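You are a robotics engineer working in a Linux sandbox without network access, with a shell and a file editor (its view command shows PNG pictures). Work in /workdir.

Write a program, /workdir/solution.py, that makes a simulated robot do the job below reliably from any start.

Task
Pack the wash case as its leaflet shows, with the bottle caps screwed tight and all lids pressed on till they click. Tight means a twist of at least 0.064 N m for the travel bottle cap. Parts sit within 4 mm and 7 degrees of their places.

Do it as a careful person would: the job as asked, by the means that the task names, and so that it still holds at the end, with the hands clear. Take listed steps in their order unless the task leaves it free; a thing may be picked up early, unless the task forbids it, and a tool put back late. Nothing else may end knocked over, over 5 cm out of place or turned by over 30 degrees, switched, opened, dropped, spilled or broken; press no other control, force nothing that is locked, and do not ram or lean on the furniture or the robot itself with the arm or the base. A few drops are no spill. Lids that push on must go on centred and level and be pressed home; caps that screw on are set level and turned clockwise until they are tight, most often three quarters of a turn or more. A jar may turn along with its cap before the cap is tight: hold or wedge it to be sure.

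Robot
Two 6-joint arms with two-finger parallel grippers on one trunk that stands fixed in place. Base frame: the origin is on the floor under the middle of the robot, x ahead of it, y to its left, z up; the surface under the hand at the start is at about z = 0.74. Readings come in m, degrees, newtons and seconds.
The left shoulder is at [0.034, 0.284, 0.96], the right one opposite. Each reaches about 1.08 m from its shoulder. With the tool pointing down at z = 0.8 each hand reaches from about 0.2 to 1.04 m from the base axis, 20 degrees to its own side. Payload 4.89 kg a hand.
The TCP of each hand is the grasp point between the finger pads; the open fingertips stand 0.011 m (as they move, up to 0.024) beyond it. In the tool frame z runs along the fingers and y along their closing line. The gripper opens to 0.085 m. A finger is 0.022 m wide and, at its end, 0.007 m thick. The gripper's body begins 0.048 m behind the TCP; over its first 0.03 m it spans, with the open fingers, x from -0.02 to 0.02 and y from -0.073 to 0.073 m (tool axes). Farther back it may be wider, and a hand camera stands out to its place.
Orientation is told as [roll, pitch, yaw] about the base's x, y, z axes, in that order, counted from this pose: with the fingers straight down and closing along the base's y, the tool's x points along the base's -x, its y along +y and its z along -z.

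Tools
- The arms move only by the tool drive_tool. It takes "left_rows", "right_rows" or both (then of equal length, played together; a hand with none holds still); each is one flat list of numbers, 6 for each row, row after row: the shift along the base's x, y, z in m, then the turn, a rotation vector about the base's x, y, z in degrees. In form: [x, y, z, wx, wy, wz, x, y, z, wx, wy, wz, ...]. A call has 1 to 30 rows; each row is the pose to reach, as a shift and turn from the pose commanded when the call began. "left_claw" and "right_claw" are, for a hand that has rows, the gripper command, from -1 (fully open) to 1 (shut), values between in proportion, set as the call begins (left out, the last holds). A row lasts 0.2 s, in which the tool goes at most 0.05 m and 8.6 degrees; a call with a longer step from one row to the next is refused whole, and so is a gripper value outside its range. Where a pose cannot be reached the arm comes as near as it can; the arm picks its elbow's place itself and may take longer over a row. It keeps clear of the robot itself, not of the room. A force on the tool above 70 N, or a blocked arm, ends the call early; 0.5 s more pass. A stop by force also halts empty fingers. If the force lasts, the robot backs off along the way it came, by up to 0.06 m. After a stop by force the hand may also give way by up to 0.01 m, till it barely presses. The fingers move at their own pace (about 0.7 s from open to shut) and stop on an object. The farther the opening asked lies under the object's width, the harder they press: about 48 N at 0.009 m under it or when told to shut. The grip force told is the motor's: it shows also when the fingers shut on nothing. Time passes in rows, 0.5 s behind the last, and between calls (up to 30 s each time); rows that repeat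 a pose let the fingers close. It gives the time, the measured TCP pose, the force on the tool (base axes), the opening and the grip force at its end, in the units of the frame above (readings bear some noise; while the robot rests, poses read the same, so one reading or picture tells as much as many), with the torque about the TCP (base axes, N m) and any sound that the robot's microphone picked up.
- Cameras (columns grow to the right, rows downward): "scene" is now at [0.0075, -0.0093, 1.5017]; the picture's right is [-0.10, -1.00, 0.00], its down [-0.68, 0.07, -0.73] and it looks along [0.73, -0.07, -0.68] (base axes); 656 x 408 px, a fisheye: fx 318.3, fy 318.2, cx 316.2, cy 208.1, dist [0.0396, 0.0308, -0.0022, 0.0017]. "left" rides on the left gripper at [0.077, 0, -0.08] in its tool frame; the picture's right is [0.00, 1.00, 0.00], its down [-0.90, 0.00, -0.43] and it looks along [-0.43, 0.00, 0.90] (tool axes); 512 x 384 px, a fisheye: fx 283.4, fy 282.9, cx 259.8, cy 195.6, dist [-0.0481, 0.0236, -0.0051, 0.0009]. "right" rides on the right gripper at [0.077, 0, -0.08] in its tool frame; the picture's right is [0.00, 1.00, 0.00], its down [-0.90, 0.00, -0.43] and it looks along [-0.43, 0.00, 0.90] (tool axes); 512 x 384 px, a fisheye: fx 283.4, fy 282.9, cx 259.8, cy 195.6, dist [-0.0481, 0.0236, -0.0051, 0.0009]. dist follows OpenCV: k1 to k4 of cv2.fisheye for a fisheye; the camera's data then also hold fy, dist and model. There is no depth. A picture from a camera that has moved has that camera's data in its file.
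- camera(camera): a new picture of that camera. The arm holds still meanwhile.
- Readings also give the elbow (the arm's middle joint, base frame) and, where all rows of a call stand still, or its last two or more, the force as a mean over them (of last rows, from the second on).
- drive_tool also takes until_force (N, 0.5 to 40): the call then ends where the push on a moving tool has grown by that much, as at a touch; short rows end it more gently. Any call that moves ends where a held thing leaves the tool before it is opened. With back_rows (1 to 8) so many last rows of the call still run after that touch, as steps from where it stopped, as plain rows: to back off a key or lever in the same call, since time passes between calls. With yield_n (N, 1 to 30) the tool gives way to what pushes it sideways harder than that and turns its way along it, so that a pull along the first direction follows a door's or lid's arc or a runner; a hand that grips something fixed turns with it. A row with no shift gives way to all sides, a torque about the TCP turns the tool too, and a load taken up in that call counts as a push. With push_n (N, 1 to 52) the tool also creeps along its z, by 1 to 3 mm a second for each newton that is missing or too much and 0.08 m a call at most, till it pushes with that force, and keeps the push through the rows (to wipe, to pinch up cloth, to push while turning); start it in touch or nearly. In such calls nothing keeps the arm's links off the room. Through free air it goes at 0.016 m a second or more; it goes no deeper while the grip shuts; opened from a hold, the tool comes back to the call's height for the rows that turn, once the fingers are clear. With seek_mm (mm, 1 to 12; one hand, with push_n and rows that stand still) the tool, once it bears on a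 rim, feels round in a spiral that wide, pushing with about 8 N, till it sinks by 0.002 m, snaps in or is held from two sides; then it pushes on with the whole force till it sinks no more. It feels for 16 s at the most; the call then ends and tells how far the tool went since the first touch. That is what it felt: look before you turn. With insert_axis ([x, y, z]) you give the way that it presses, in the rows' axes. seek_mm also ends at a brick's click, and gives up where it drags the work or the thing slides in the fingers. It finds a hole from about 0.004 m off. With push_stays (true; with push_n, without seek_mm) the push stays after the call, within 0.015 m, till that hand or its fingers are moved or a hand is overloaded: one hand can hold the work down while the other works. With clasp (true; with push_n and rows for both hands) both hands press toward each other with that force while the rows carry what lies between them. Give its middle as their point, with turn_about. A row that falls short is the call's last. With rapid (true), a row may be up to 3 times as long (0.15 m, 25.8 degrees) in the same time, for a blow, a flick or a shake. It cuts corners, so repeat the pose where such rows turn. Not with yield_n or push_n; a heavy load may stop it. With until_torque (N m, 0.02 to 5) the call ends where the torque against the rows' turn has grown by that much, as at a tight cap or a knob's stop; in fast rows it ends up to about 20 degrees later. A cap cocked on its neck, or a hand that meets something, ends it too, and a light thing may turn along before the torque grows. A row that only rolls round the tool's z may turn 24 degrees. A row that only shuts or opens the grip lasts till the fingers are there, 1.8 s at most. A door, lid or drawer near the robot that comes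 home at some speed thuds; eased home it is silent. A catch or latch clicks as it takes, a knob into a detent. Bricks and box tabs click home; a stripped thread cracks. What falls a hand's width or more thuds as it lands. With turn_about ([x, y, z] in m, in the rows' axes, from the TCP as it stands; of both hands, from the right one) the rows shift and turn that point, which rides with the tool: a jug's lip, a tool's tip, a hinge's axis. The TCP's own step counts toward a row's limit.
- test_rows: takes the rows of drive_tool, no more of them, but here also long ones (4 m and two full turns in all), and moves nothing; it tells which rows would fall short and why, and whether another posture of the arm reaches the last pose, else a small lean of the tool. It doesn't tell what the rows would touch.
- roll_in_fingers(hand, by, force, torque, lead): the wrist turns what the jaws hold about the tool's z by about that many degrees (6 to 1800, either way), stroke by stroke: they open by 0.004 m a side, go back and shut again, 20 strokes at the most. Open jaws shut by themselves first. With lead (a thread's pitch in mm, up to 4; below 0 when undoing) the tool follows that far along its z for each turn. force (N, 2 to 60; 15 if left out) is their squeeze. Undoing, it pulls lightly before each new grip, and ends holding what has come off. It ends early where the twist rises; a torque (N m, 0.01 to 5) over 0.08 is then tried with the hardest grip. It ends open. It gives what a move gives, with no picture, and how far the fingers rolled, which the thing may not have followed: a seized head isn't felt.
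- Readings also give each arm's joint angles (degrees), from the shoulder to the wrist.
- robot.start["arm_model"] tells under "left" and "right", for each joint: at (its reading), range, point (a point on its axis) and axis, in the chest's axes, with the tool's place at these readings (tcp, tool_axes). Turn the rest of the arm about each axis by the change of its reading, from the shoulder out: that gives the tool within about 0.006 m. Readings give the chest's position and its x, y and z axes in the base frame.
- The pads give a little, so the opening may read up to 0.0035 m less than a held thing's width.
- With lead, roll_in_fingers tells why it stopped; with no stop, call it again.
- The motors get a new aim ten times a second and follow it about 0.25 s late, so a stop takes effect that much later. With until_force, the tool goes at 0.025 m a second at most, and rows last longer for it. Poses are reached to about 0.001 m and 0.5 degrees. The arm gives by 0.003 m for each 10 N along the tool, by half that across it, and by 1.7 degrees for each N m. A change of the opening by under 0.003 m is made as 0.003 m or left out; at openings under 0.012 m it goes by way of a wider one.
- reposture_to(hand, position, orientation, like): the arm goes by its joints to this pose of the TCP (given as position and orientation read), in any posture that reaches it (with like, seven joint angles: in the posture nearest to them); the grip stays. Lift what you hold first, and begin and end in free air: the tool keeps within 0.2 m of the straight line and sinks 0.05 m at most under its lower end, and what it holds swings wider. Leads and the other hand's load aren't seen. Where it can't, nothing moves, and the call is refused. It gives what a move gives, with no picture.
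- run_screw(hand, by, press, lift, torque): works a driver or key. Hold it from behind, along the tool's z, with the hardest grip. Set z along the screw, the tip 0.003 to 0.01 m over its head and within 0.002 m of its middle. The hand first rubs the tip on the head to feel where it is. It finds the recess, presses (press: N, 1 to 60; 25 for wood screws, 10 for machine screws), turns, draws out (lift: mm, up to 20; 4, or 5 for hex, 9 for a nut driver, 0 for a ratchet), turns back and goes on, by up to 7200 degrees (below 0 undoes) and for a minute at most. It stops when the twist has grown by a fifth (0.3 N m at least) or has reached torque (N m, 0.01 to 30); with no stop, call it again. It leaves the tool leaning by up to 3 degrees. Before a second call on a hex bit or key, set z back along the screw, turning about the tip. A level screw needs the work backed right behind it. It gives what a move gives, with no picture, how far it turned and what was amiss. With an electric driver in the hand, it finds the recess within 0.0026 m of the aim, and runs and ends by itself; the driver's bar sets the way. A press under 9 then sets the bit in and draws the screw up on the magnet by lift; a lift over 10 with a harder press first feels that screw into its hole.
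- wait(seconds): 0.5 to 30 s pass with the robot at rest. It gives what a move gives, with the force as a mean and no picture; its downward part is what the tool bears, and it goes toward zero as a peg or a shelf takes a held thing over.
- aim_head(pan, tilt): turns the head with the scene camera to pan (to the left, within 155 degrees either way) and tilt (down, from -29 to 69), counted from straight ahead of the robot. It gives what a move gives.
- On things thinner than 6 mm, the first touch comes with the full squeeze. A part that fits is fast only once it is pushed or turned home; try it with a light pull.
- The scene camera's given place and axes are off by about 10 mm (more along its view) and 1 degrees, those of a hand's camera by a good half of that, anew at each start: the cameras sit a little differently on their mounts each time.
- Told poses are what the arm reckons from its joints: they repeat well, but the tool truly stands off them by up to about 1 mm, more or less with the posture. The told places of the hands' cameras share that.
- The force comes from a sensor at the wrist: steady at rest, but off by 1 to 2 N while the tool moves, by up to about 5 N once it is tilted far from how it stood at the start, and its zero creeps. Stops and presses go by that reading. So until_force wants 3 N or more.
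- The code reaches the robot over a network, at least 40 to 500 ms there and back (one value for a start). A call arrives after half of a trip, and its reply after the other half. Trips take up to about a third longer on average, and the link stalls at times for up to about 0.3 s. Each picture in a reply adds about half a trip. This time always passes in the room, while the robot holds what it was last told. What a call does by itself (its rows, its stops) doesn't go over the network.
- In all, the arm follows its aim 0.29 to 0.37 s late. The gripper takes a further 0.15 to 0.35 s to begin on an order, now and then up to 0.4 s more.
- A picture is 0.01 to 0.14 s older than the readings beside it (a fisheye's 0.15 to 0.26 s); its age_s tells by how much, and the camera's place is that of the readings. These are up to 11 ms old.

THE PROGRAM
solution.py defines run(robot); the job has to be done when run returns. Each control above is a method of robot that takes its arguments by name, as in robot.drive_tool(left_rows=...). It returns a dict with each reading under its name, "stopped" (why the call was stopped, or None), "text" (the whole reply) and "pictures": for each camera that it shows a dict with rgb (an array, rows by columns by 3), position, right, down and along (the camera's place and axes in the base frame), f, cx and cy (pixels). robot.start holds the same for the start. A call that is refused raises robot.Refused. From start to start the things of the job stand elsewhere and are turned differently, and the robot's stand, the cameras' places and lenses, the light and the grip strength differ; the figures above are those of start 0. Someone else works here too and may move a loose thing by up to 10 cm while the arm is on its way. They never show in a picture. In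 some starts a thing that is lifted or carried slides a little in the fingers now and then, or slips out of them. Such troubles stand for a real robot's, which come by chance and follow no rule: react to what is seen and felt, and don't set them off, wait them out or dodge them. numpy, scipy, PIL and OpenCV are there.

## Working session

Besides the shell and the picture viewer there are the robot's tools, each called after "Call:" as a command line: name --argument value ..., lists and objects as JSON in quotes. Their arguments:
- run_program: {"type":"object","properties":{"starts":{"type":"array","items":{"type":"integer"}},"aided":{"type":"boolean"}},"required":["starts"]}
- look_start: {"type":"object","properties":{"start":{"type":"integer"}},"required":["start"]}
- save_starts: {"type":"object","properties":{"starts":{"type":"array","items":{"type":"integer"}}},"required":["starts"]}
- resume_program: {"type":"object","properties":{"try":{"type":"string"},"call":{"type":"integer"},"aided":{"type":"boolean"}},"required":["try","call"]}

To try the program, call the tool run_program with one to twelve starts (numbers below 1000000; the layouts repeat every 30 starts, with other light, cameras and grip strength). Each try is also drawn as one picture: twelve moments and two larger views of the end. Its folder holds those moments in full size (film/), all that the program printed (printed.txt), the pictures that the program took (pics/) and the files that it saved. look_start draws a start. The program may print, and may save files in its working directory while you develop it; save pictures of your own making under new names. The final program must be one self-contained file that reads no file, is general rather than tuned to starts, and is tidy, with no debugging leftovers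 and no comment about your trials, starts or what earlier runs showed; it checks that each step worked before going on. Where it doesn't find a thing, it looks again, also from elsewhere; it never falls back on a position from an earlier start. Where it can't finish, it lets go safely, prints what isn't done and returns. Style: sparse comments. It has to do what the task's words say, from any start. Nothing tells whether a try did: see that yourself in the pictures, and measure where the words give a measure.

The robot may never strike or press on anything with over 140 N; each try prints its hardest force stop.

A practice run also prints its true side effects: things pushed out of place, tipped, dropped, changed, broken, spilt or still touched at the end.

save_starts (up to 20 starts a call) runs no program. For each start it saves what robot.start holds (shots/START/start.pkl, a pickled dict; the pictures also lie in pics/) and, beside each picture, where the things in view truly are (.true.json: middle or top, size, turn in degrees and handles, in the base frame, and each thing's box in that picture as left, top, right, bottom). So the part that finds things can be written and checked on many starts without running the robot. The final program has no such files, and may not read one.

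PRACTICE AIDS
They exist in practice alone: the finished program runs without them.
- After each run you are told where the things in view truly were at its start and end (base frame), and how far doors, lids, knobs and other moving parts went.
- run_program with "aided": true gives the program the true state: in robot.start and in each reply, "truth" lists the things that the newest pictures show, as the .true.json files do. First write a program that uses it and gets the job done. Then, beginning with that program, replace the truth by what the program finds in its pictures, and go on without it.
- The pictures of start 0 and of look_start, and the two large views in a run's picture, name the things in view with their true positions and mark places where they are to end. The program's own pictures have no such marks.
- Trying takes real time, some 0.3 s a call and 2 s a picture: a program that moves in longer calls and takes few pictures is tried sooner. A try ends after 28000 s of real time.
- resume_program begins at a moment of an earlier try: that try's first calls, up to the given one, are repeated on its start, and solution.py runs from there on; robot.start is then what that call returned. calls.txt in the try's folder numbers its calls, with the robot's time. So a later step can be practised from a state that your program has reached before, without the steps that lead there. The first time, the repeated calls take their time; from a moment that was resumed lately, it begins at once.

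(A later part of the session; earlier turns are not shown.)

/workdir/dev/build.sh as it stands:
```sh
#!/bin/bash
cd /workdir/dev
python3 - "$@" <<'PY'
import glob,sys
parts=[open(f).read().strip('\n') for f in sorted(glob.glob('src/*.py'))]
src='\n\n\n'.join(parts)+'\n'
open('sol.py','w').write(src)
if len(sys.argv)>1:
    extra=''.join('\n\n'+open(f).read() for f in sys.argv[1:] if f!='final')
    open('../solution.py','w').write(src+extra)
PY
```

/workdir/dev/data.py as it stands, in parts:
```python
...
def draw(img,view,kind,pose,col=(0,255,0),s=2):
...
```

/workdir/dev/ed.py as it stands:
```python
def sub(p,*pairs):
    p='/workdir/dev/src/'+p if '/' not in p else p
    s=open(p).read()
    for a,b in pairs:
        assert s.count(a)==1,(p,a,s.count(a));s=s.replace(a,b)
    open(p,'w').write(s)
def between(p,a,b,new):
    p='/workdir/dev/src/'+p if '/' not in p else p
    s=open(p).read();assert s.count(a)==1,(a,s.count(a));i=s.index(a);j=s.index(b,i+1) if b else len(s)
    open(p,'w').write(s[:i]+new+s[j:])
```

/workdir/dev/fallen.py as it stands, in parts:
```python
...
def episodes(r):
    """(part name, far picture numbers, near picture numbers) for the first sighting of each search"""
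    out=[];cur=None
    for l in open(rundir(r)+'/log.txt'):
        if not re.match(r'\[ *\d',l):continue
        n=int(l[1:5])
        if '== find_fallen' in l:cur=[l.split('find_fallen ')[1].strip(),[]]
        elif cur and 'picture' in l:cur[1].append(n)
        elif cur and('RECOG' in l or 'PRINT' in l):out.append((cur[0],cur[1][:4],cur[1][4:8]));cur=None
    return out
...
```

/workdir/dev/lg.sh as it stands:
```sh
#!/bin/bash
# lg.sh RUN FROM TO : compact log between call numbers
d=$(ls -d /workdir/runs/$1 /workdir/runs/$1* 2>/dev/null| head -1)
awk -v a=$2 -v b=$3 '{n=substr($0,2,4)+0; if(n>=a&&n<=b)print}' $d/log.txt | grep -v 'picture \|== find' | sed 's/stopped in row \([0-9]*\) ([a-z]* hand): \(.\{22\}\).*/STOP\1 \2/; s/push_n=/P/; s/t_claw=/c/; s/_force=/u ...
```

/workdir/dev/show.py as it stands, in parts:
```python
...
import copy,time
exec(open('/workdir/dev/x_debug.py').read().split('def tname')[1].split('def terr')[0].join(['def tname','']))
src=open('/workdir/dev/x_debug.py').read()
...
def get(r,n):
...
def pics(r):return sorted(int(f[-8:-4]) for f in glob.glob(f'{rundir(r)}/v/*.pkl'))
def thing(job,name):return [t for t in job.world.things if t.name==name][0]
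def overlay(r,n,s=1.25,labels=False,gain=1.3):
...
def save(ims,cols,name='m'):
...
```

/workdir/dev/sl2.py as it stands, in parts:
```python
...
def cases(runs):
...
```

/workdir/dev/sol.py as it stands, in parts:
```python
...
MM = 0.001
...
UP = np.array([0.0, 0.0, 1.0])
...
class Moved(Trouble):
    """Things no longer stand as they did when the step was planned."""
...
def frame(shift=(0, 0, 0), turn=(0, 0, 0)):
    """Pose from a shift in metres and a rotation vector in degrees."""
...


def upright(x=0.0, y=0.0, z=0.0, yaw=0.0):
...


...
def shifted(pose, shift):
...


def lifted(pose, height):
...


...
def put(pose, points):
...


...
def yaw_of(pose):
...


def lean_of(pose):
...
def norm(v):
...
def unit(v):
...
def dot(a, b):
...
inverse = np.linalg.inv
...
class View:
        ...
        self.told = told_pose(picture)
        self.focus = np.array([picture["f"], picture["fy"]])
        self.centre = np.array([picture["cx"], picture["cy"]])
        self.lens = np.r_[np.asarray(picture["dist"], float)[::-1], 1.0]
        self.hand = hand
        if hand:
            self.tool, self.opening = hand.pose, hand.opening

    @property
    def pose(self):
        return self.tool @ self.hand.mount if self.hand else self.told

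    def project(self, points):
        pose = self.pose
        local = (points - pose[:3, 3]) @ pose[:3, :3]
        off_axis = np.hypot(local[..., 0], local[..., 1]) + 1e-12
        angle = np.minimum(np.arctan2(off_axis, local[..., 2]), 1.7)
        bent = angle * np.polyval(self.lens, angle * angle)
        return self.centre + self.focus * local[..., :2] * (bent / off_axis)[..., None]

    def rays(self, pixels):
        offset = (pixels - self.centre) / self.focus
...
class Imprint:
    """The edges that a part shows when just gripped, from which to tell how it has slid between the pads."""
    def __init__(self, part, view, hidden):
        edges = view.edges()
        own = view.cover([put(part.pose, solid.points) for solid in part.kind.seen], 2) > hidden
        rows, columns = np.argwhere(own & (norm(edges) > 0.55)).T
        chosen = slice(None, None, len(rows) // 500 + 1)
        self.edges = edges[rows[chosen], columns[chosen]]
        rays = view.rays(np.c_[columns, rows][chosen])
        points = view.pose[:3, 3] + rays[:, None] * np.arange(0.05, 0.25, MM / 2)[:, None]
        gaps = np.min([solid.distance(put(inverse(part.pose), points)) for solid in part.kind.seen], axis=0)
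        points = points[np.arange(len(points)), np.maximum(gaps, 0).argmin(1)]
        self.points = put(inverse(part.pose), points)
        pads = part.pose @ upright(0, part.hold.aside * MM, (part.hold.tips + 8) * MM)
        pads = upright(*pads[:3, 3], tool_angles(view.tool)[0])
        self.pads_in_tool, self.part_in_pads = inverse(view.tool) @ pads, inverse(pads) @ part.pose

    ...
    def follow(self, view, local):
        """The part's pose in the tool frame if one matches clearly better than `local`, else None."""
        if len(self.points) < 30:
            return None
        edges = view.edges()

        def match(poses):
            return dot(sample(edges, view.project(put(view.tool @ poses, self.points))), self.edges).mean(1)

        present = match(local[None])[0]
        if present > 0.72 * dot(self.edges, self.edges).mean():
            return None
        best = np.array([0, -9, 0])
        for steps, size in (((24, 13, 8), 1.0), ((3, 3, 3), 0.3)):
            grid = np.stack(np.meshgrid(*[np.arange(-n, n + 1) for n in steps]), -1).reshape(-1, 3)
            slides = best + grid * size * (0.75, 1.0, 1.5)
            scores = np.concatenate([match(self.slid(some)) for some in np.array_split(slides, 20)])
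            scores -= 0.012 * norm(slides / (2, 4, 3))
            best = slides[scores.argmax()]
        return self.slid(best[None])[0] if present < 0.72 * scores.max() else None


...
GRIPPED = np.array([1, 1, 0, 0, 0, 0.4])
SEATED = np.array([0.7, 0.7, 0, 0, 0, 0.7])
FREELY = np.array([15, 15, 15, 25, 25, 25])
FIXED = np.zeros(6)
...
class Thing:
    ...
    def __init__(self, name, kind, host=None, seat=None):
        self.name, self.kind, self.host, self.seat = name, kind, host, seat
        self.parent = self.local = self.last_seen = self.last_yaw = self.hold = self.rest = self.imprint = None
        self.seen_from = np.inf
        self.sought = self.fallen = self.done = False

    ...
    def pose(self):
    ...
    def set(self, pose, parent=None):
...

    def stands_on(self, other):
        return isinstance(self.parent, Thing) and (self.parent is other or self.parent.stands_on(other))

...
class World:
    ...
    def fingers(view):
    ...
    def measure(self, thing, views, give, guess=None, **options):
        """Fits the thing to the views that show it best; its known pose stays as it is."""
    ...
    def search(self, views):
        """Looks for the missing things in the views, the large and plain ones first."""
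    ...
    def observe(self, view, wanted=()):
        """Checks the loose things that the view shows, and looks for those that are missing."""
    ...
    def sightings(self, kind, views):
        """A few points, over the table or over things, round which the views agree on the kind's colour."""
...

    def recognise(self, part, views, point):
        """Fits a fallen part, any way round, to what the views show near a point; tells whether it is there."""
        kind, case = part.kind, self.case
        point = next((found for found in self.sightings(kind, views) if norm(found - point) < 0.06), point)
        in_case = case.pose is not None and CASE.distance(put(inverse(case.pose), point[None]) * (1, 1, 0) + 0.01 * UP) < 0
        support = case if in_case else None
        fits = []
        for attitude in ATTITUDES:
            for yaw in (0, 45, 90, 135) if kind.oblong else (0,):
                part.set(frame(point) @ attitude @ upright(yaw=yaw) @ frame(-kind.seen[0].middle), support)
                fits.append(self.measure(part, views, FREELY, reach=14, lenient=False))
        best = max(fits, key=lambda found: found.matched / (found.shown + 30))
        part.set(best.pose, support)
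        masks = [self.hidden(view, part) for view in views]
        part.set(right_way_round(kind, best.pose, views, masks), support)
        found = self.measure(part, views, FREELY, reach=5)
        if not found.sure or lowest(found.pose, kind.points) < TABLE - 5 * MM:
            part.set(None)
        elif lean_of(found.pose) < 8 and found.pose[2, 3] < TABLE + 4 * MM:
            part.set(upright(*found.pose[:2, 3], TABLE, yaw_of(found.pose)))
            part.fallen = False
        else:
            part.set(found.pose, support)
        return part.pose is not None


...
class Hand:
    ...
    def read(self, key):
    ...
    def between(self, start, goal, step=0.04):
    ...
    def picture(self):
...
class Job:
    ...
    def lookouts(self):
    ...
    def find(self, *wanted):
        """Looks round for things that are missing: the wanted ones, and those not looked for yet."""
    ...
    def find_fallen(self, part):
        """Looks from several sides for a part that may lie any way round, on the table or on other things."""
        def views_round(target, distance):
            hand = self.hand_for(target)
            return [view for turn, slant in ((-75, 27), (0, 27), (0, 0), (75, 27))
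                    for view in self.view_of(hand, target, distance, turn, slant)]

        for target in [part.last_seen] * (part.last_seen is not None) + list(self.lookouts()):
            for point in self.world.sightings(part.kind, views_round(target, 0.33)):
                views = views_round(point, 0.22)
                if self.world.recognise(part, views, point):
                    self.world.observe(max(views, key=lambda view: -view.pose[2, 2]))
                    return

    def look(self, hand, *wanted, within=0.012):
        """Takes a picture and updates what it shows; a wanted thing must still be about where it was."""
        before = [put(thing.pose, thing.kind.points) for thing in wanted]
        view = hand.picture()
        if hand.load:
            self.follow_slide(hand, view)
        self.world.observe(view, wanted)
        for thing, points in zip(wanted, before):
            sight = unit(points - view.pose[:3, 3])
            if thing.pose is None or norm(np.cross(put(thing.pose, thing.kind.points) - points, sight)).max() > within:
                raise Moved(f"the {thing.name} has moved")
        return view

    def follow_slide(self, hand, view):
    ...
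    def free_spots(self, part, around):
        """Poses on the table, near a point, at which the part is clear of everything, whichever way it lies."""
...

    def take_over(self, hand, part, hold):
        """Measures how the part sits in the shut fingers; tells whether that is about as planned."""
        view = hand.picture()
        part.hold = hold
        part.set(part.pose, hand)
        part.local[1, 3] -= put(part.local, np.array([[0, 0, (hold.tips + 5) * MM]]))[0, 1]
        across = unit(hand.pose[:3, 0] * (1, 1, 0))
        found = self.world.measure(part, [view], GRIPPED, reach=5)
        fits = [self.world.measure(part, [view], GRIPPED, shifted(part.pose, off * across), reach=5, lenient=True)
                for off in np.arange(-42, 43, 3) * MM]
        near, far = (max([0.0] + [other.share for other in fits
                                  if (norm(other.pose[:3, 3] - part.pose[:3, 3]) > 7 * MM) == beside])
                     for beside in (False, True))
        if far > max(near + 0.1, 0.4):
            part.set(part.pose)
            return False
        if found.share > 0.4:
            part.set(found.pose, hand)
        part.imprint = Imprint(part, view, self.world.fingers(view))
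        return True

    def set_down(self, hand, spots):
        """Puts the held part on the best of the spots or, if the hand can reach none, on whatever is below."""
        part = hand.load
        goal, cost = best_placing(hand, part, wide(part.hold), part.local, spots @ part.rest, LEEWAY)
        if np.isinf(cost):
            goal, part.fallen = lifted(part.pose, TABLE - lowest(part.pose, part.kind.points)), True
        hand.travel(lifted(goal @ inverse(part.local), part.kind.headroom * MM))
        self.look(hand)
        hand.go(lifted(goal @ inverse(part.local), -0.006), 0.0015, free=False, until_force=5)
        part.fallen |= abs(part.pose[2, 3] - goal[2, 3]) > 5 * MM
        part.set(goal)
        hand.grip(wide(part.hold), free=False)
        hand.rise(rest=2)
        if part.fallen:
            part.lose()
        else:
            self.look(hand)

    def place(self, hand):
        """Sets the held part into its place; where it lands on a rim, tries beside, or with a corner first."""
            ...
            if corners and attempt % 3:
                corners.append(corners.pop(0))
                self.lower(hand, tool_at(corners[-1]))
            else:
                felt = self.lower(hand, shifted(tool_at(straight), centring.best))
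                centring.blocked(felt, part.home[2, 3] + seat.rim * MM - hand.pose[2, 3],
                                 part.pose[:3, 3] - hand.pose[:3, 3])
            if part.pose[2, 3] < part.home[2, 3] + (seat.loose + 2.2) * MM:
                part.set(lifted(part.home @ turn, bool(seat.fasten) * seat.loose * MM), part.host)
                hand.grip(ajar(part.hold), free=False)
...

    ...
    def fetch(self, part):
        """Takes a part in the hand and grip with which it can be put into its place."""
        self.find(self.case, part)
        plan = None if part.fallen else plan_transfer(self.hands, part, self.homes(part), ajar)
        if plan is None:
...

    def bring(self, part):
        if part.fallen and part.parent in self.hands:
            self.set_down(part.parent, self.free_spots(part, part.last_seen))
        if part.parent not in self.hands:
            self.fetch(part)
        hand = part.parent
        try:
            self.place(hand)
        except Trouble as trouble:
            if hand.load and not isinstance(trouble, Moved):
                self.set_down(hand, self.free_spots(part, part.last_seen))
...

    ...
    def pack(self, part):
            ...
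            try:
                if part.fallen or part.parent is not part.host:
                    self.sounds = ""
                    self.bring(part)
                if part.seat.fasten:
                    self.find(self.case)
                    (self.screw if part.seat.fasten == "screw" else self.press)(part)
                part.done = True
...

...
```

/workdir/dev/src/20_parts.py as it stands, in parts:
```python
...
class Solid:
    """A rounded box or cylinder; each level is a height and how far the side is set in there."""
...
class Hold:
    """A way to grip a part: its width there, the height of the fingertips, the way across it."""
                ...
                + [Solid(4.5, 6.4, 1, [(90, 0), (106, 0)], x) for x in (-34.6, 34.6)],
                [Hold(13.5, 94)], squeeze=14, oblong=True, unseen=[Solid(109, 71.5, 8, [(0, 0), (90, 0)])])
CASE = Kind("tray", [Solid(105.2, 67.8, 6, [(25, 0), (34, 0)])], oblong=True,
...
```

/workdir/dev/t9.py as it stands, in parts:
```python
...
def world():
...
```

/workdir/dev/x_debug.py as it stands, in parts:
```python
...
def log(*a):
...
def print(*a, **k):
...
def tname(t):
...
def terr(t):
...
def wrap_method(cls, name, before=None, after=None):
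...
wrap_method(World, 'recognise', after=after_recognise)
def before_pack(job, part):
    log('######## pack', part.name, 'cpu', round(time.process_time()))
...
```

```bash
cd /workdir/dev; cat > /tmp/a.py <<'E'
import sys; sys.path.insert(0,'/workdir/dev')
from show import *
ims=[]
for r,n,name in (('034_start7',617,'soap dish'),('034_start4',574,'night cream pot'),('034_start8',263,"conditioner bottle's cap"),('034_start4',113,'conditioner bottle')):
    n=min(pics(r),key=lambda k:abs(k-n))
    job,h,v=get(r,n);t=thing(job,name);w=job.world
    im=overlay(r,n,1.25,gain=1.5)
    t.set(t.pose,h);across=unit(h.pose[:3,0]*(1,1,0))
    fits=[w.measure(t,[v],GRIPPED,shifted(t.pose,off*across),reach=5,lenient=True) for off in np.arange(-42,43,3)*MM]
    print(r,n,h.opening,[(round(dot(f.pose[:3,3]-t.pose[:3,3],across)*1e3),f.matched,f.shown) for f in fits if f.share>.25 or norm(f.pose[:3,3]-t.pose[:3,3])<.003])
    b=max(fits,key=lambda f:f.share);draw(im,v,t.kind,b.pose,(255,0,0),1.25);ims.append(im)
save(ims,2)
E
python3 /tmp/a.py
```

```text
034_start7 617 0.073 [(-24, 32, 35), (-24, 32, 35), (-21, 33, 36), (-21, 49, 79), (-14, 33, 75), (-10, 48, 75), (-9, 47, 75), (-9, 49, 75), (0, 45, 75), (0, 44, 75), (0, 42, 74), (0, 43, 75), (20, 24, 78), (20, 25, 78), (20, 26, 78)]
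034_start4 574 0.0413 [(-20, 5, 14), (-18, 6, 12), (-16, 5, 11), (-13, 5, 9), (-3, 0, 0), (0, 0, 0)]
034_start8 263 0.0291 [(-20, 7, 13), (-18, 7, 11), (-15, 4, 7), (-3, 0, 0), (0, 0, 0)]
034_start4 113 0.036 [(-11, 6, 8), (-10, 5, 8), (0, 0, 0), (3, 0, 0)]
```

View /workdir/pics/m.png

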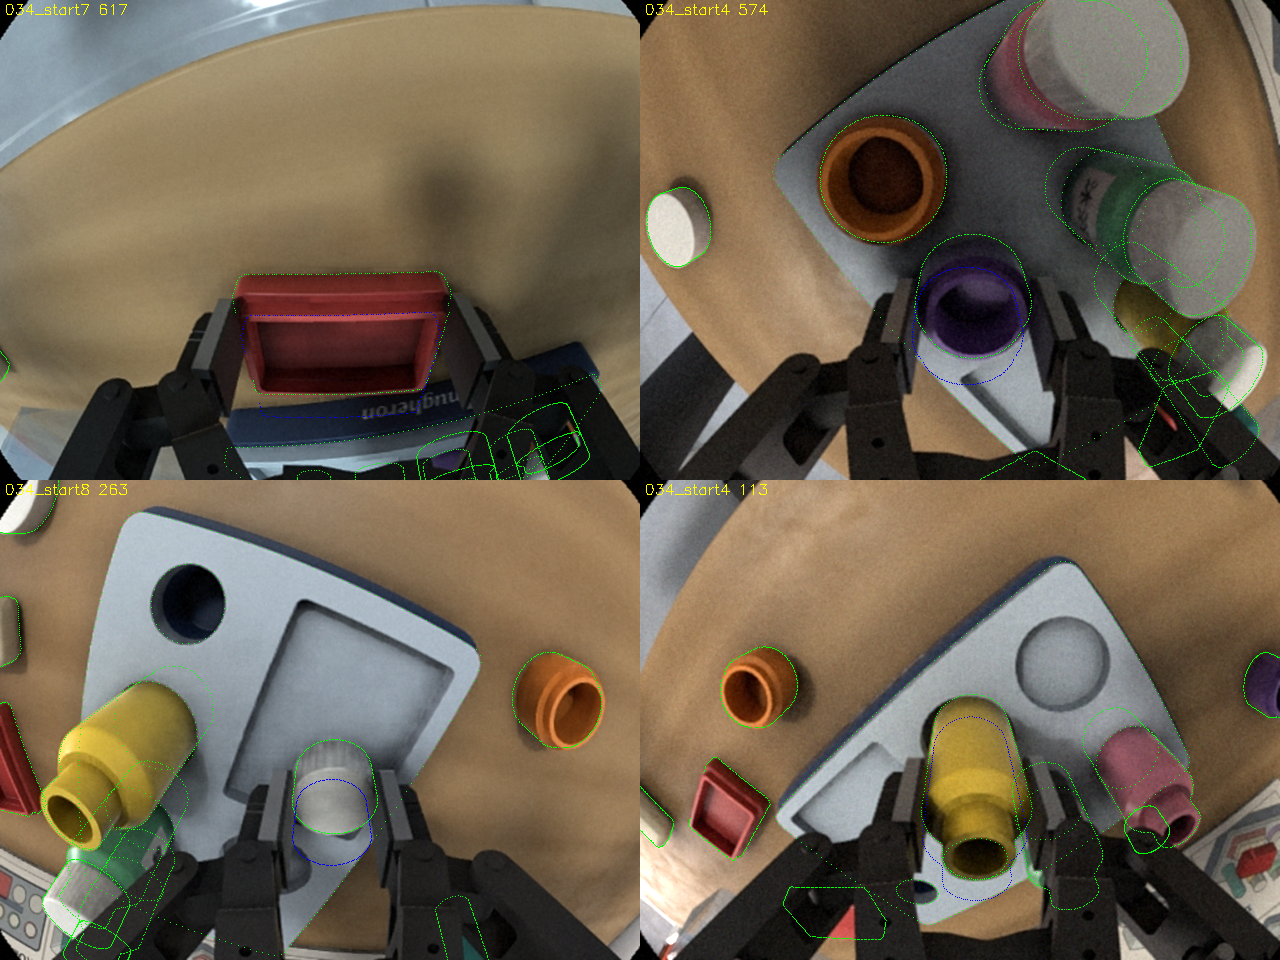

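```bash
cd /workdir/dev; ./lg.sh 034_start0 589 612 'give6\|give1.0\|give15' | cut -c1-150; ./lg.sh 034_start0 684 700 'give6\|give1.0\|give15\| [lr] n' | cut -c1-150;  ./lg.sh 034_start1 636 708 'give6\|give1.0\|give15\| [lr] n\|give0' | cut -c1-120 | grep -v 'errs wash case:\[[^]]*\]$'
```

```text
589 RECOGNISE wash case lid True [0.67 -0.08 0.87] views 4 lean 26 err [1.46 0.98 -0.55 0.41] parent False truth [0.685, -0.074, 0.822] 25
589 errs wash case:[-0.49 0.74 -0. -0.12] night cream pot:[-4.36 -3.03 -6.1] night cream pot's lid:[-9.56 -4.71 -4.85]
589 == stage wash case lid
589 == pick wash case lid right Hold(width=13.5, tips=94, yaw=0.0, aside=0.0, cost=0.0) lean 0 rest 0 cost 8.7
590 r n30 d[-35.07 20.63 -71.08] w[21.83 47.74 -154.49] c0.353 -> p [639.7 -95.9 927.6] o [26.5 0.2 -64.5] F [1.1 -0.3 0.4] T [0.01, 0.18, 0.03] g28.0
591 r n1 d[0. 0. 0.] w[-0. 0. 0.] c0.353 -> p [639.8 -95.9 927.7] o [26.5 0.2 -64.5] F [1.2 -0.2 -0.2] T [0.0, 0.16, 0.02] g28.0/0 
592 errs wash case:[-0.49 0.74 -0. -0.12] night cream pot:[-4.36 -3.03 -6.1] night cream pot's lid:[-9.56 -4.71 -4.85]
593 r n1 d[-0.32 1.17 0.] w[-0.04 0. -0.19] -> p [639.6 -94.7 927.5] o [26.4 0.2 -64.5] F [1.1 -0.5 -0.3] T [0.05, 0.15, 0.04] g28.0/0 
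594 r n3 d[-0.1 0.08 -1.87] w[-0.03 -0.02 -0.07] uf7 -> p [638.7 -94.6 925.6] o [26.5 0.2 -65.] F [1.2 -0.2 -0.7] T [0.0, 0.13, 0.04] g28.0/0 
595 errs wash case:[-0.49 0.74 -0. -0.12] night cream pot:[-4.36 -3.03 -6.1] night cream pot's lid:[-9.56 -4.71 -4.85]
596 r n1 d[0.04 0.1 0.] w[-0.04 0. 0.12] -> p [638.7 -94.6 925.6] o [26.5 0.2 -65.] F [1.3 0.1 -0.9] T [-0.04, 0.13, 0.02] g28.0/0 
597 r n14 d[22.31 10.52 -49.21] w[-0.04 0. 0.09] uf7 -> p [661.1 -83.8 876.8] o [26.4 0.1 -64.5] F [1. 0.2 0.5] T [-0.08, 0.16, 0.01] g28.0/0 
598 errs wash case:[-0.49 0.74 -0. -0.12] night cream pot:[-4.36 -3.03 -6.1] night cream pot's lid:[-9.56 -4.71 -4.85]
599 r n5 d[0. 0. 0.] w[0. 0. 0.] c1 -> p [661.2 -83.8 876.8] o [26.4 0.1 -64.5] F [1.3 0.4 0.8] T [-0.08, 0.19, 0.03] g14.0/48 
600 == set_down right 
601 r n30 d[137.54 -232.44 -5.85] w[-23.59 14.9 63.71] -> p [799.1 -315.9 870.7] o [0.1 0.2 0.2] F [-0.9 0. -2.] T [-0.02, -0.12, 0.01] g13.7/48 
602 r n1 d[0. 0. 0.] w[0. -0. -0.] -> p [799.1 -315.9 870.8] o [0.1 0.2 0.2] F [-1.1 -0.2 -1.9] T [0.01, -0.15, 0.01] g13.7/48 
603 errs wash case:[-0.49 0.74 -0. -0.12] wash case lid:[-0.86 1.18 -0.94 -0.02]
604 r n13 d[-0.1 -0.13 -18.02] w[-0.04 -0.02 0.01] uf5 -> p [799.2 -316.5 857.6] o [0.2 0.1 0.2] F [0.1 0.4 -0.4] T [0.07, -0.14, 0.0] g13.7/48 STOP13
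605 r n5 d[0. 0. 0.] w[0. 0. 0.] c0.353 -> p [799.2 -316.4 857.6] o [0.2 0.1 0.2] F [-0.5 -0.3 0.] T [0.04, -0.04, 0.0] g28.0/0 
606 r n4 d[0. 0. 34.36] w[0. 0. 0.] -> p [799.2 -316.3 892.1] o [0.2 0.1 0.2] F [-0.8 0.9 -0.7] T [-0.14, -0.11, 0.0] g28.0/0 
606 PRINT the wash case lid is to be gripped anew; trying again
607 r n17 d[-41.13 96.32 176.3] w[-15.97 -23.84 -65.95] -> p [758. -220.6 1068.4] o [-0.1 -26.9 -67.1] F [0.3 -0.1 0.1] T [0.02, 0.04, -0.01] g28.0/0 
609 r n15 d[-62.71 -110.65 -0.03] w[0.01 -0.04 75.04] -> p [695.3 -330.3 1068.6] o [-0.3 -27.3 8.3] F [1.1 0. -0.3] T [-0.02, 0.14, 0.02] g28.0/0 
611 r n9 d[109.6 15.18 23.55] w[-3.7 26.84 -0.07] -> p [804.6 -315.5 1092.2] o [-0.1 0. 8.2] F [-1.6 1.2 -0.6] T [-0.16, -0.23, -0.01] g28.0/0 
684 RECOGNISE wash case lid False [0.83 -0.44 0.8] views 4 truth [0.8, -0.317, 0.797] 0
700 RECOGNISE wash case lid True [0.79 -0.26 0.82] views 4 lean 0 err [0.68 1.51 0. 0.14] parent False truth [0.8, -0.317, 0.797] 0
700 errs wash case:[-0.49 0.74 -0. -0.12]
636 RECOGNISE wash case lid True [0.77 -0.03 0.86] views 4 lean 17 err [1.07 0.66 -1.41 0.08] parent True truth [0.78, -
636 errs wash case:[0.22 1.06 -0. -0.39] shampoo bottle:[2.16 0.93 -1.5] shower gel bottle:[2.66 0.73 -1.5] conditioner 
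636 == stage wash case lid
636 == pick wash case lid right Hold(width=13.5, tips=94, yaw=0.0, aside=0.0, cost=0.0) lean 6 rest 0 cost 2.7
638 errs wash case:[0.22 1.06 -0. -0.39] shampoo bottle:[2.16 0.93 -1.5] shower gel bottle:[2.66 0.73 -1.5] conditioner 
641 errs wash case:[0.22 1.06 -0. -0.39] shampoo bottle:[2.16 0.93 -1.5] shower gel bottle:[2.66 0.73 -1.5] conditioner 
644 errs wash case:[0.22 1.06 -0. -0.39] shampoo bottle:[2.16 0.93 -1.5] shower gel bottle:[2.66 0.73 -1.5] conditioner 
646 == set_down right 
649 errs wash case:[0.22 1.06 -0. -0.39] day cream pot:[-1.45 2.86 -0.1] day cream pot's lid:[-2.09 2.44 0.15] wash case
652 PRINT the wash case lid is to be gripped anew; trying again
668 RECOGNISE wash case lid True [0.75 -0.32 0.85] views 4 lean 0 err [-0.56 1.27 0. 0.03] parent False truth [0.75, -0.
668 errs wash case:[0.22 1.06 -0. -0.39] day cream pot:[-1.45 2.86 -0.1] day cream pot's lid:[-2.09 2.44 0.15]
671 errs wash case:[0.13 1.16 -0. -0.43] day cream pot:[-1.48 2.99 -0.1] day cream pot's lid:[-2.13 2.56 0.15]
671 == pick wash case lid right Hold(width=13.5, tips=94, yaw=0.0, aside=0.0, cost=0.0) lean 0 rest 0 cost 0.0
673 errs wash case:[0.13 1.15 -0. -0.44] day cream pot:[-1.47 2.98 -0.1] day cream pot's lid:[-2.12 2.56 0.15]
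676 errs wash case:[0.13 1.15 -0. -0.44] day cream pot:[-1.47 2.98 -0.1] day cream pot's lid:[-2.12 2.56 0.15]
679 errs wash case:[0.13 1.15 -0. -0.44] day cream pot:[-1.47 2.98 -0.1] day cream pot's lid:[-2.12 2.56 0.15]
681 == place right
684 SLID? [5.75 0.01 7.62] [-0. 1.95 -0.]
684 errs wash case:[0.13 1.15 -0. -0.44] day cream pot:[-1.47 2.98 -0.1] day cream pot's lid:[-2.12 2.56 0.15] wash case
686 LOWER wash case lid straight felt [0. 0. 0.] height 78.0
686 == set_down right 
689 errs wash case:[0.13 0.15 -0. 0.56] day cream pot's lid:[-2.12 1.56 0.15] wash case lid:[-35.15 0.9 4.33 0.14]
693 errs wash case:[0.13 0.15 -0. 0.56] day cream pot's lid:[-2.12 1.56 0.15] wash case lid:[-37.2 1.21 0. 0.]
693 PRINT the wash case lid does not go in; trying again
695 errs wash case:[-0.01 0.75 -0. 0.43] day cream pot:[-1.44 2.67 -0.1] day cream pot's lid:[-2.08 2.24 0.15] wash case
695 == pick wash case lid right Hold(width=13.5, tips=94, yaw=0.0, aside=0.0, cost=0.0) lean 0 rest 0 cost 0.0
697 errs wash case:[-0. 0.74 -0. 0.43] day cream pot:[-1.43 2.66 -0.1] day cream pot's lid:[-2.07 2.24 0.15] wash case l
700 errs wash case:[-0. 0.74 -0. 0.43] day cream pot:[-1.43 2.66 -0.1] day cream pot's lid:[-2.07 2.24 0.15] wash case l
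703 errs wash case:[-0. 0.74 -0. 0.43] day cream pot:[-1.43 2.66 -0.1] day cream pot's lid:[-2.07 2.24 0.15] wash case l
706 PRINT the fingers did not take the wash case lid as meant; trying again
```

```bash
cd /workdir/dev; ./lg.sh 034_start1 676 686 'give6' | sed 's/errs .*wash case lid/errs lid/' | cut -c1-170; python3 - <<'E'
from show import *
ims=[overlay('034_start1',n,.9,gain=1.4) for n in (679,681,684,689,703,705)]
save(ims,3)
E
```

```text
676 errs wash case:[0.13 1.15 -0. -0.44] day cream pot:[-1.47 2.98 -0.1] day cream pot's lid:[-2.12 2.56 0.15]
677 r n1 d[0.1 -0.08 0.] w[-0.01 0.04 0.14] -> p [749.2 -318.4 890.] o [-0.1 -0.1 59.6] F [-0.6 -0.2 0.3] T [0.02, -0.04, -0.01] g28.0/0 
678 r n9 d[0.14 0.01 -31.47] w[-0.01 0.04 0.11] uf7 -> p [749.9 -318.4 858.2] o [-0.1 -0.1 60.1] F [-0.8 -0.5 0.5] T [0.04, -0.07, -0.01] g28.0/0 
679 errs wash case:[0.13 1.15 -0. -0.44] day cream pot:[-1.47 2.98 -0.1] day cream pot's lid:[-2.12 2.56 0.15]
680 r n5 d[0. 0. 0.] w[0. 0. 0.] c1 -> p [749.9 -318.4 858.3] o [-0.1 -0.2 60.2] F [-0.8 0.1 0.8] T [0.1, -0.17, 0.02] g14.0/44 
681 fit wash case lid give1.0 38/48=0.72 move [-0.33 -0.01 0.] [-0. -0. -0.03]
681 == place right
682 r n30 d[3.59 265.08 114.9] w[-0.14 -0.2 -147.19] -> p [753. -52.9 973.2] o [0. -0.1 -86.9] F [-0.7 -0.4 -1.4] T [0.08, -0.06, -0.03] g14.0/43 
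683 r n7 d[52.57 34.18 -0.] w[-0. 0. -0.] -> p [805.9 -19.4 973.] o [0. -0.1 -86.9] F [-0.9 -0.5 -1.2] T [0.09, -0.08, -0.02] g14.0/44 
684 SLID? [5.75 0.01 7.62] [-0. 1.95 -0.]
684 errs lid:[-1.96 38.78 4.03 -0.15]
685 r n1 d[0.07 -1.35 0.] w[-1.98 -0.07 -0.09] -> p [805.7 -19.9 973.5] o [0.1 -2.1 -87.4] F [-0.5 -0.5 -1.5] T [0.11, -0.04, -0.02] g14.0/43 
686 r n16 d[0.08 -0.2 -69.23] w[-0.02 0.06 0.06] uf6 -> p [805.9 -20.1 969.1] o [0.2 -2.1 -87.4] F [-0.8 -0.6 -1.7] T [0.11, -0.09, -0.03] g14.0/44 STOP4 the force on the
686 LOWER wash case lid straight felt [0. 0. 0.] height 78.0
686 == set_down right 
```

View /workdir/pics/m.png

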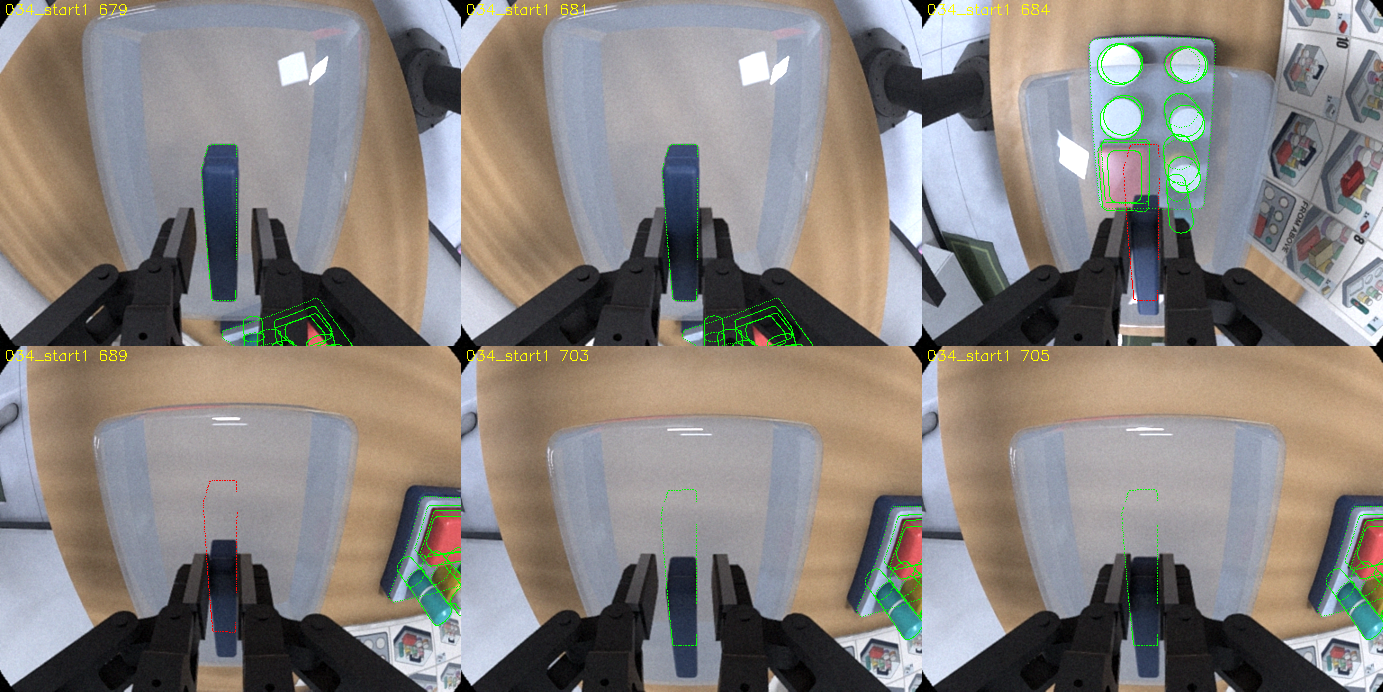

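```bash
cd /workdir/dev; cat > /tmp/e.py <<'E'
import sys; sys.path.insert(0,'/workdir/dev')
from ed import *
between('60_job.py','    def take_over(self','    def set_down(self','''    def take_over(self, hand, part, hold):
        """Measures how the part sits in the shut fingers; tells whether that is about as planned."""
        view = hand.picture()
        closing, across = hand.pose[:3, 1], unit(hand.pose[:3, 0] * (1, 1, 0))
        held = put(part.pose, np.array([[0, 0, (hold.tips + 5) * MM]]))[0]
        part.set(shifted(part.pose, closing * dot(hand.pose[:3, 3] - held, closing)), part.parent)
        found = self.world.measure(part, [view], GRIPPED, reach=5)
        fits = [self.world.measure(part, [view], GRIPPED, shifted(part.pose, off * across), reach=5, lenient=True)
                for off in np.arange(-42, 43, 3) * MM]
        far = [other.matched for other in fits if norm(other.pose[:3, 3] - part.pose[:3, 3]) > 7 * MM]
        part.doubted = not part.doubted and max(far) > 1.2 * found.matched + 4
        if part.doubted:
            return False
        part.hold = hold
        part.set(found.pose if found.share > 0.4 else part.pose, hand)
        part.imprint = Imprint(part, view, self.world.fingers(view))
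        return True

''')
sub('45_world.py',('self.sought = self.fallen = self.done = False','self.sought = self.fallen = self.doubted = self.done = False'),
('''    def stands_on(self, other):''','''    @property
    def set_in(self):
        """Its pose when it has been put in its place but is not fastened yet."""
        return lifted(self.home, bool(self.seat.fasten) * self.seat.loose * MM)

    def stands_on(self, other):'''),
('''FREELY = np.array''','''SETTLED = np.array([2, 2, 1, 0, 0, 3])
FREELY = np.array'''),
('''        found = self.measure(part, views, FREELY, reach=5)
        if not found.sure''','''        found = self.measure(part, views, FREELY, reach=5)
        if lean_of(found.pose) < 30:
            level = upright(*part.middle, yaw_of(found.pose)) @ frame(-kind.seen[0].middle)
            level = self.measure(part, views, 3 * SETTLED, level, reach=8, lenient=True)
            found = level if level.matched > 0.9 * found.matched else found
        if not found.sure'''),
('''    def recognise(self, part, views, point):''','''    def landed_home(self, part, views):
        """Tells whether a fallen part lies in its own place."""
        if part.host.pose is None:
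            return False
        part.set(part.set_in, part.host)
        found = self.measure(part, views, SETTLED, reach=6, lenient=False)
        part.fallen = not (found.sure and norm(found.pose[:3, 3] - part.pose[:3, 3]) < 4.5 * MM
                           and abs(found.pose[2, 3] - part.pose[2, 3]) < 2 * MM)
        if part.fallen:
            part.set(None)
        return not part.fallen

    def recognise(self, part, views, point):'''))
between('60_job.py','        for target in [part.last_seen] * (part.last_seen is not None) + list','    def look(self, hand','''        def points():
            if part.last_seen is not None:
                yield part.last_seen
            for target in [part.last_seen] * (part.last_seen is not None) + list(self.lookouts()):
                yield from self.world.sightings(part.kind, views_round(target, 0.33))

        for point in points():
            views = views_round(point, 0.22)
            if self.world.landed_home(part, views) or self.world.recognise(part, views, point):
                self.world.observe(min(views, key=lambda view: view.pose[2, 2]))
                return

''')
sub('60_job.py',('''part.set(lifted(part.home @ turn, bool(seat.fasten) * seat.loose * MM), part.host)''','''part.set(part.set_in @ turn, part.host)'''),
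('''        self.find(self.case, part)
        plan = None if''','''        plan = None if'''),
('''                if part.fallen or part.parent is not part.host:
                    self.sounds = ""
                    self.bring(part)
                if part.seat.fasten:
                    self.find(self.case)
''','''                if part.parent not in self.hands:
                    self.find(self.case, part)
                if part.fallen or part.parent is not part.host:
                    self.sounds = ""
                    self.bring(part)
                if part.seat.fasten:
'''),
('''            self.set_down(part.parent, self.free_spots(part, part.last_seen))
        if part.parent not in''','''            self.set_down(part.parent, self.free_spots(part, part.last_seen))
            raise Moved(f"the {part.name} is to be gripped anew")
        if part.parent not in'''))
sub('35_fit.py',('''        self.points = put(inverse(part.pose), points)
''','''        self.points = put(inverse(part.pose), points)
        self.range = int(max(np.ptp(put(inverse(view.tool), points)[:, 0]) * 0.8 / MM, 24))
'''),
('(((24, 13, 8), 1.0)','(((self.range, 13, 8), 1.0)'),
('''            scores -= 0.012 * norm(slides / (2, 4, 3))''','''            scores -= 0.05 * np.log1p(norm(slides / (6, 12, 9)))'''))
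E
python3 /tmp/e.py; ./build.sh; cat > /tmp/a.py <<'E'
import sys; sys.path.insert(0,'/workdir/dev')
from sl2 import *
import sol
# take_over offline on all grips
import re,collections
class H:pass
bad=[];R=collections.defaultdict(list)
for d in sorted(glob.glob('/workdir/runs/03[34]_*')+glob.glob('/workdir/runs/028_*')):
    r=os.path.basename(d);L=open(d+'/log.txt').read().splitlines();cur=None
    for i,l in enumerate(L):
        m=re.search(r'== pick (.*) (left|right) Hold\(width=([0-9.]+), tips=([0-9.]+), yaw=[0-9.]+, aside=([-0-9.]+)',l)
        if m:cur=m
        if cur and re.search(r' n5 d\[0\. 0\. 0\.\].*claw',l) and 'picture' in L[i+1]:
            n=int(L[i+1][1:5]);job,h,v=get(r,n);t=thing(job,cur[1]);h.picture=lambda:v
            hold=min(t.kind.holds,key=lambda k:abs(k.width-float(cur[3]))+abs(k.tips-float(cur[4]))+abs(k.aside-float(cur[5])));cur=None
            if t.pose is None:continue
            U=[u for u in v.truth if u['name']==tname(t)];c=put(t.pose,UP[None]*t.kind.height/2)[0]
            e=min(norm(np.array(u['centre'])-c) for u in U)*1e3 if U else -1
            t.doubted=False;ok=job.take_over(h,t,hold)
            if not ok or e>5:print(r,n,t.name,'ok' if ok else 'REJECT',round(e,1))
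            R[t.name].append(ok)
print(sum(map(len,R.values())))
E
time python3 /tmp/a.py
```

```text
034_start1 705 wash case lid REJECT 37.2
344
real	1m44.782s
user	1m43.689s
sys	0m1.047s
```

```bash
cd /workdir/dev; cat > sl3.py <<'E'
from sl2 import *
t0=time.time();N=0
for r,first,n,name,c,tilt,fresh in cases(sys.argv[1:]):
    if not fresh: continue
    job,h,v=get(r,n);t=h.load;N+=1
    j1,h1,v1=get(r,first);t1=thing(j1,name);t1.hold=t.hold;t1.set(h1.pose@t.local,h1)
    t.imprint=Imprint(t1,v1,j1.world.fingers(v1))
    mid=lambda:put(t.local,UP[None]*t.kind.height/2)[0]*1e3
    c0=mid();job.follow_slide(h,v);c1=mid()
    if norm(c-c0)>3.2 or norm(c1-c0)>.01:print(r,n,name,'true',np.round(c-c0,1),'left',np.round(c-c1,1),'tilt',tilt,round(lean_of(t.pose)),flush=True)
print(N,time.time()-t0)
E
python3 sl3.py 033 029 > /tmp/s1.txt 2>&1 & python3 sl3.py 034 > /tmp/s2.txt 2>&1; wait; cat /tmp/s1.txt /tmp/s2.txt
```

```text
029_start11 40 shampoo bottle true [ 0.4 -0.5  3.6] left [-0.1 -0.4 -0.1] tilt 0 0
029_start11 162 shower gel bottle's cap true [-0.  -0.1 -1.7] left [ 0.1 -0.1  0.7] tilt 0 2
029_start17 163 shower gel bottle's cap true [-0.2  0.5 -0.4] left [ 0.2  0.5 -0.2] tilt 2 0
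029_start3 42 shampoo bottle true [0.9 0.4 3.1] left [0.5 0.4 0.5] tilt 0 1
029_start3 265 toothbrush tube true [10.6  0.3 15.5] left [5.  0.3 1.5] tilt 0 6
029_start5 245 toothbrush tube true [0.1 0.9 2.6] left [ 0.7  0.9 -1. ] tilt 0 0
033_start22 286 toothbrush tube true [1.1 0.2 1.4] left [1.1 0.2 0.5] tilt 0 0
033_start24 41 shampoo bottle true [0.7 0.  2.2] left [ 1.1  0.  -0.1] tilt 0 0
033_start24 260 toothbrush tube true [11.3  0.2 12.2] left [-0.3  0.2  0.8] tilt 0 0
033_start26 110 shampoo bottle's cap true [-0.6 -0.5 -0.4] left [ 1.4 -0.5 -1.4] tilt 0 5
033_start26 344 night cream pot's lid true [0.9 0.4 4.6] left [0.5 0.3 1.3] tilt 0 2
033_start29 246 toothbrush tube true [-1.8  2.4 12.2] left [0.7 2.4 8.6] tilt 12 5
033_start3 302 day cream pot true [ 0.5 -0.   3.5] left [ 0.4 -0.  -0.5] tilt 0 0
033_start3 346 day cream pot's lid true [0.7 0.4 6.1] left [-0.   0.4  0.4] tilt 1 1
033_start5 408 soap true [-0.5 -0.9  4.5] left [-0.5 -0.9 -0.2] tilt 0 2
277 218.94137001037598
034_start1 684 wash case lid true [-35.   -0.1  11.8] left [-4.4 -0.1  1.1] tilt 0 1
034_start4 457 day cream pot true [ 3.5  0.4 -2.8] left [ 3.5  0.4 -2.8] tilt 91 90
034_start6 720 wash case lid true [ 3.9  0.7 -1.4] left [ 3.9  0.7 -1.4] tilt 1 0
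120 95.81267237663269
```

```bash
cd /workdir/dev; cat > /tmp/e.py <<'E'
import sys; sys.path.insert(0,'/workdir/dev')
from ed import *
sub('20_parts.py',('''[Hold(13.5, 94)], squeeze=14, oblong=True, unseen=[Solid(109, 71.5, 8, [(0, 0), (90, 0)])])''',
'''[Hold(13.5, 94)], squeeze=14, headroom=22, oblong=True,
                unseen=[Solid(109, 71.5, 8, [(0, 0), (90, 0)])])'''))
sub('/workdir/dev/x_debug.py',("def before_pack(","""wrap_method(World, 'landed_home', after=lambda w, r, part, views: r and log('   RECOGNISE', part.name, 'HOME', terr(part)))
def before_pack("""))
E
python3 /tmp/e.py; ./build.sh x_debug.py x_drop.py; python3 t11.py 10 14 17 | cut -c1-130
```

```text
10  l18 l6 l18 l12[l-18:110] l6[l0:320] l0[l0:320] l0 l12 l0 l12[l12] l18[l0] l6c l-6 r6b[r12] r18[l0] 7
14  l6 l12 l18 l24[l0:320] l12[l-12:140] l12[l-18:120] r18 l0 l24 l0[l0] l36[l0] l0c r-6 r0c[r6] r42[l6] 8
17  l24 l24 l12 l30[r0:320] r0[r0:330] l24[r0:330] l6 day cream pot:NONE r-6 r24[r6] r6[r-6] r18b r-12 r-12c[r-12] r12[r6] 8
```

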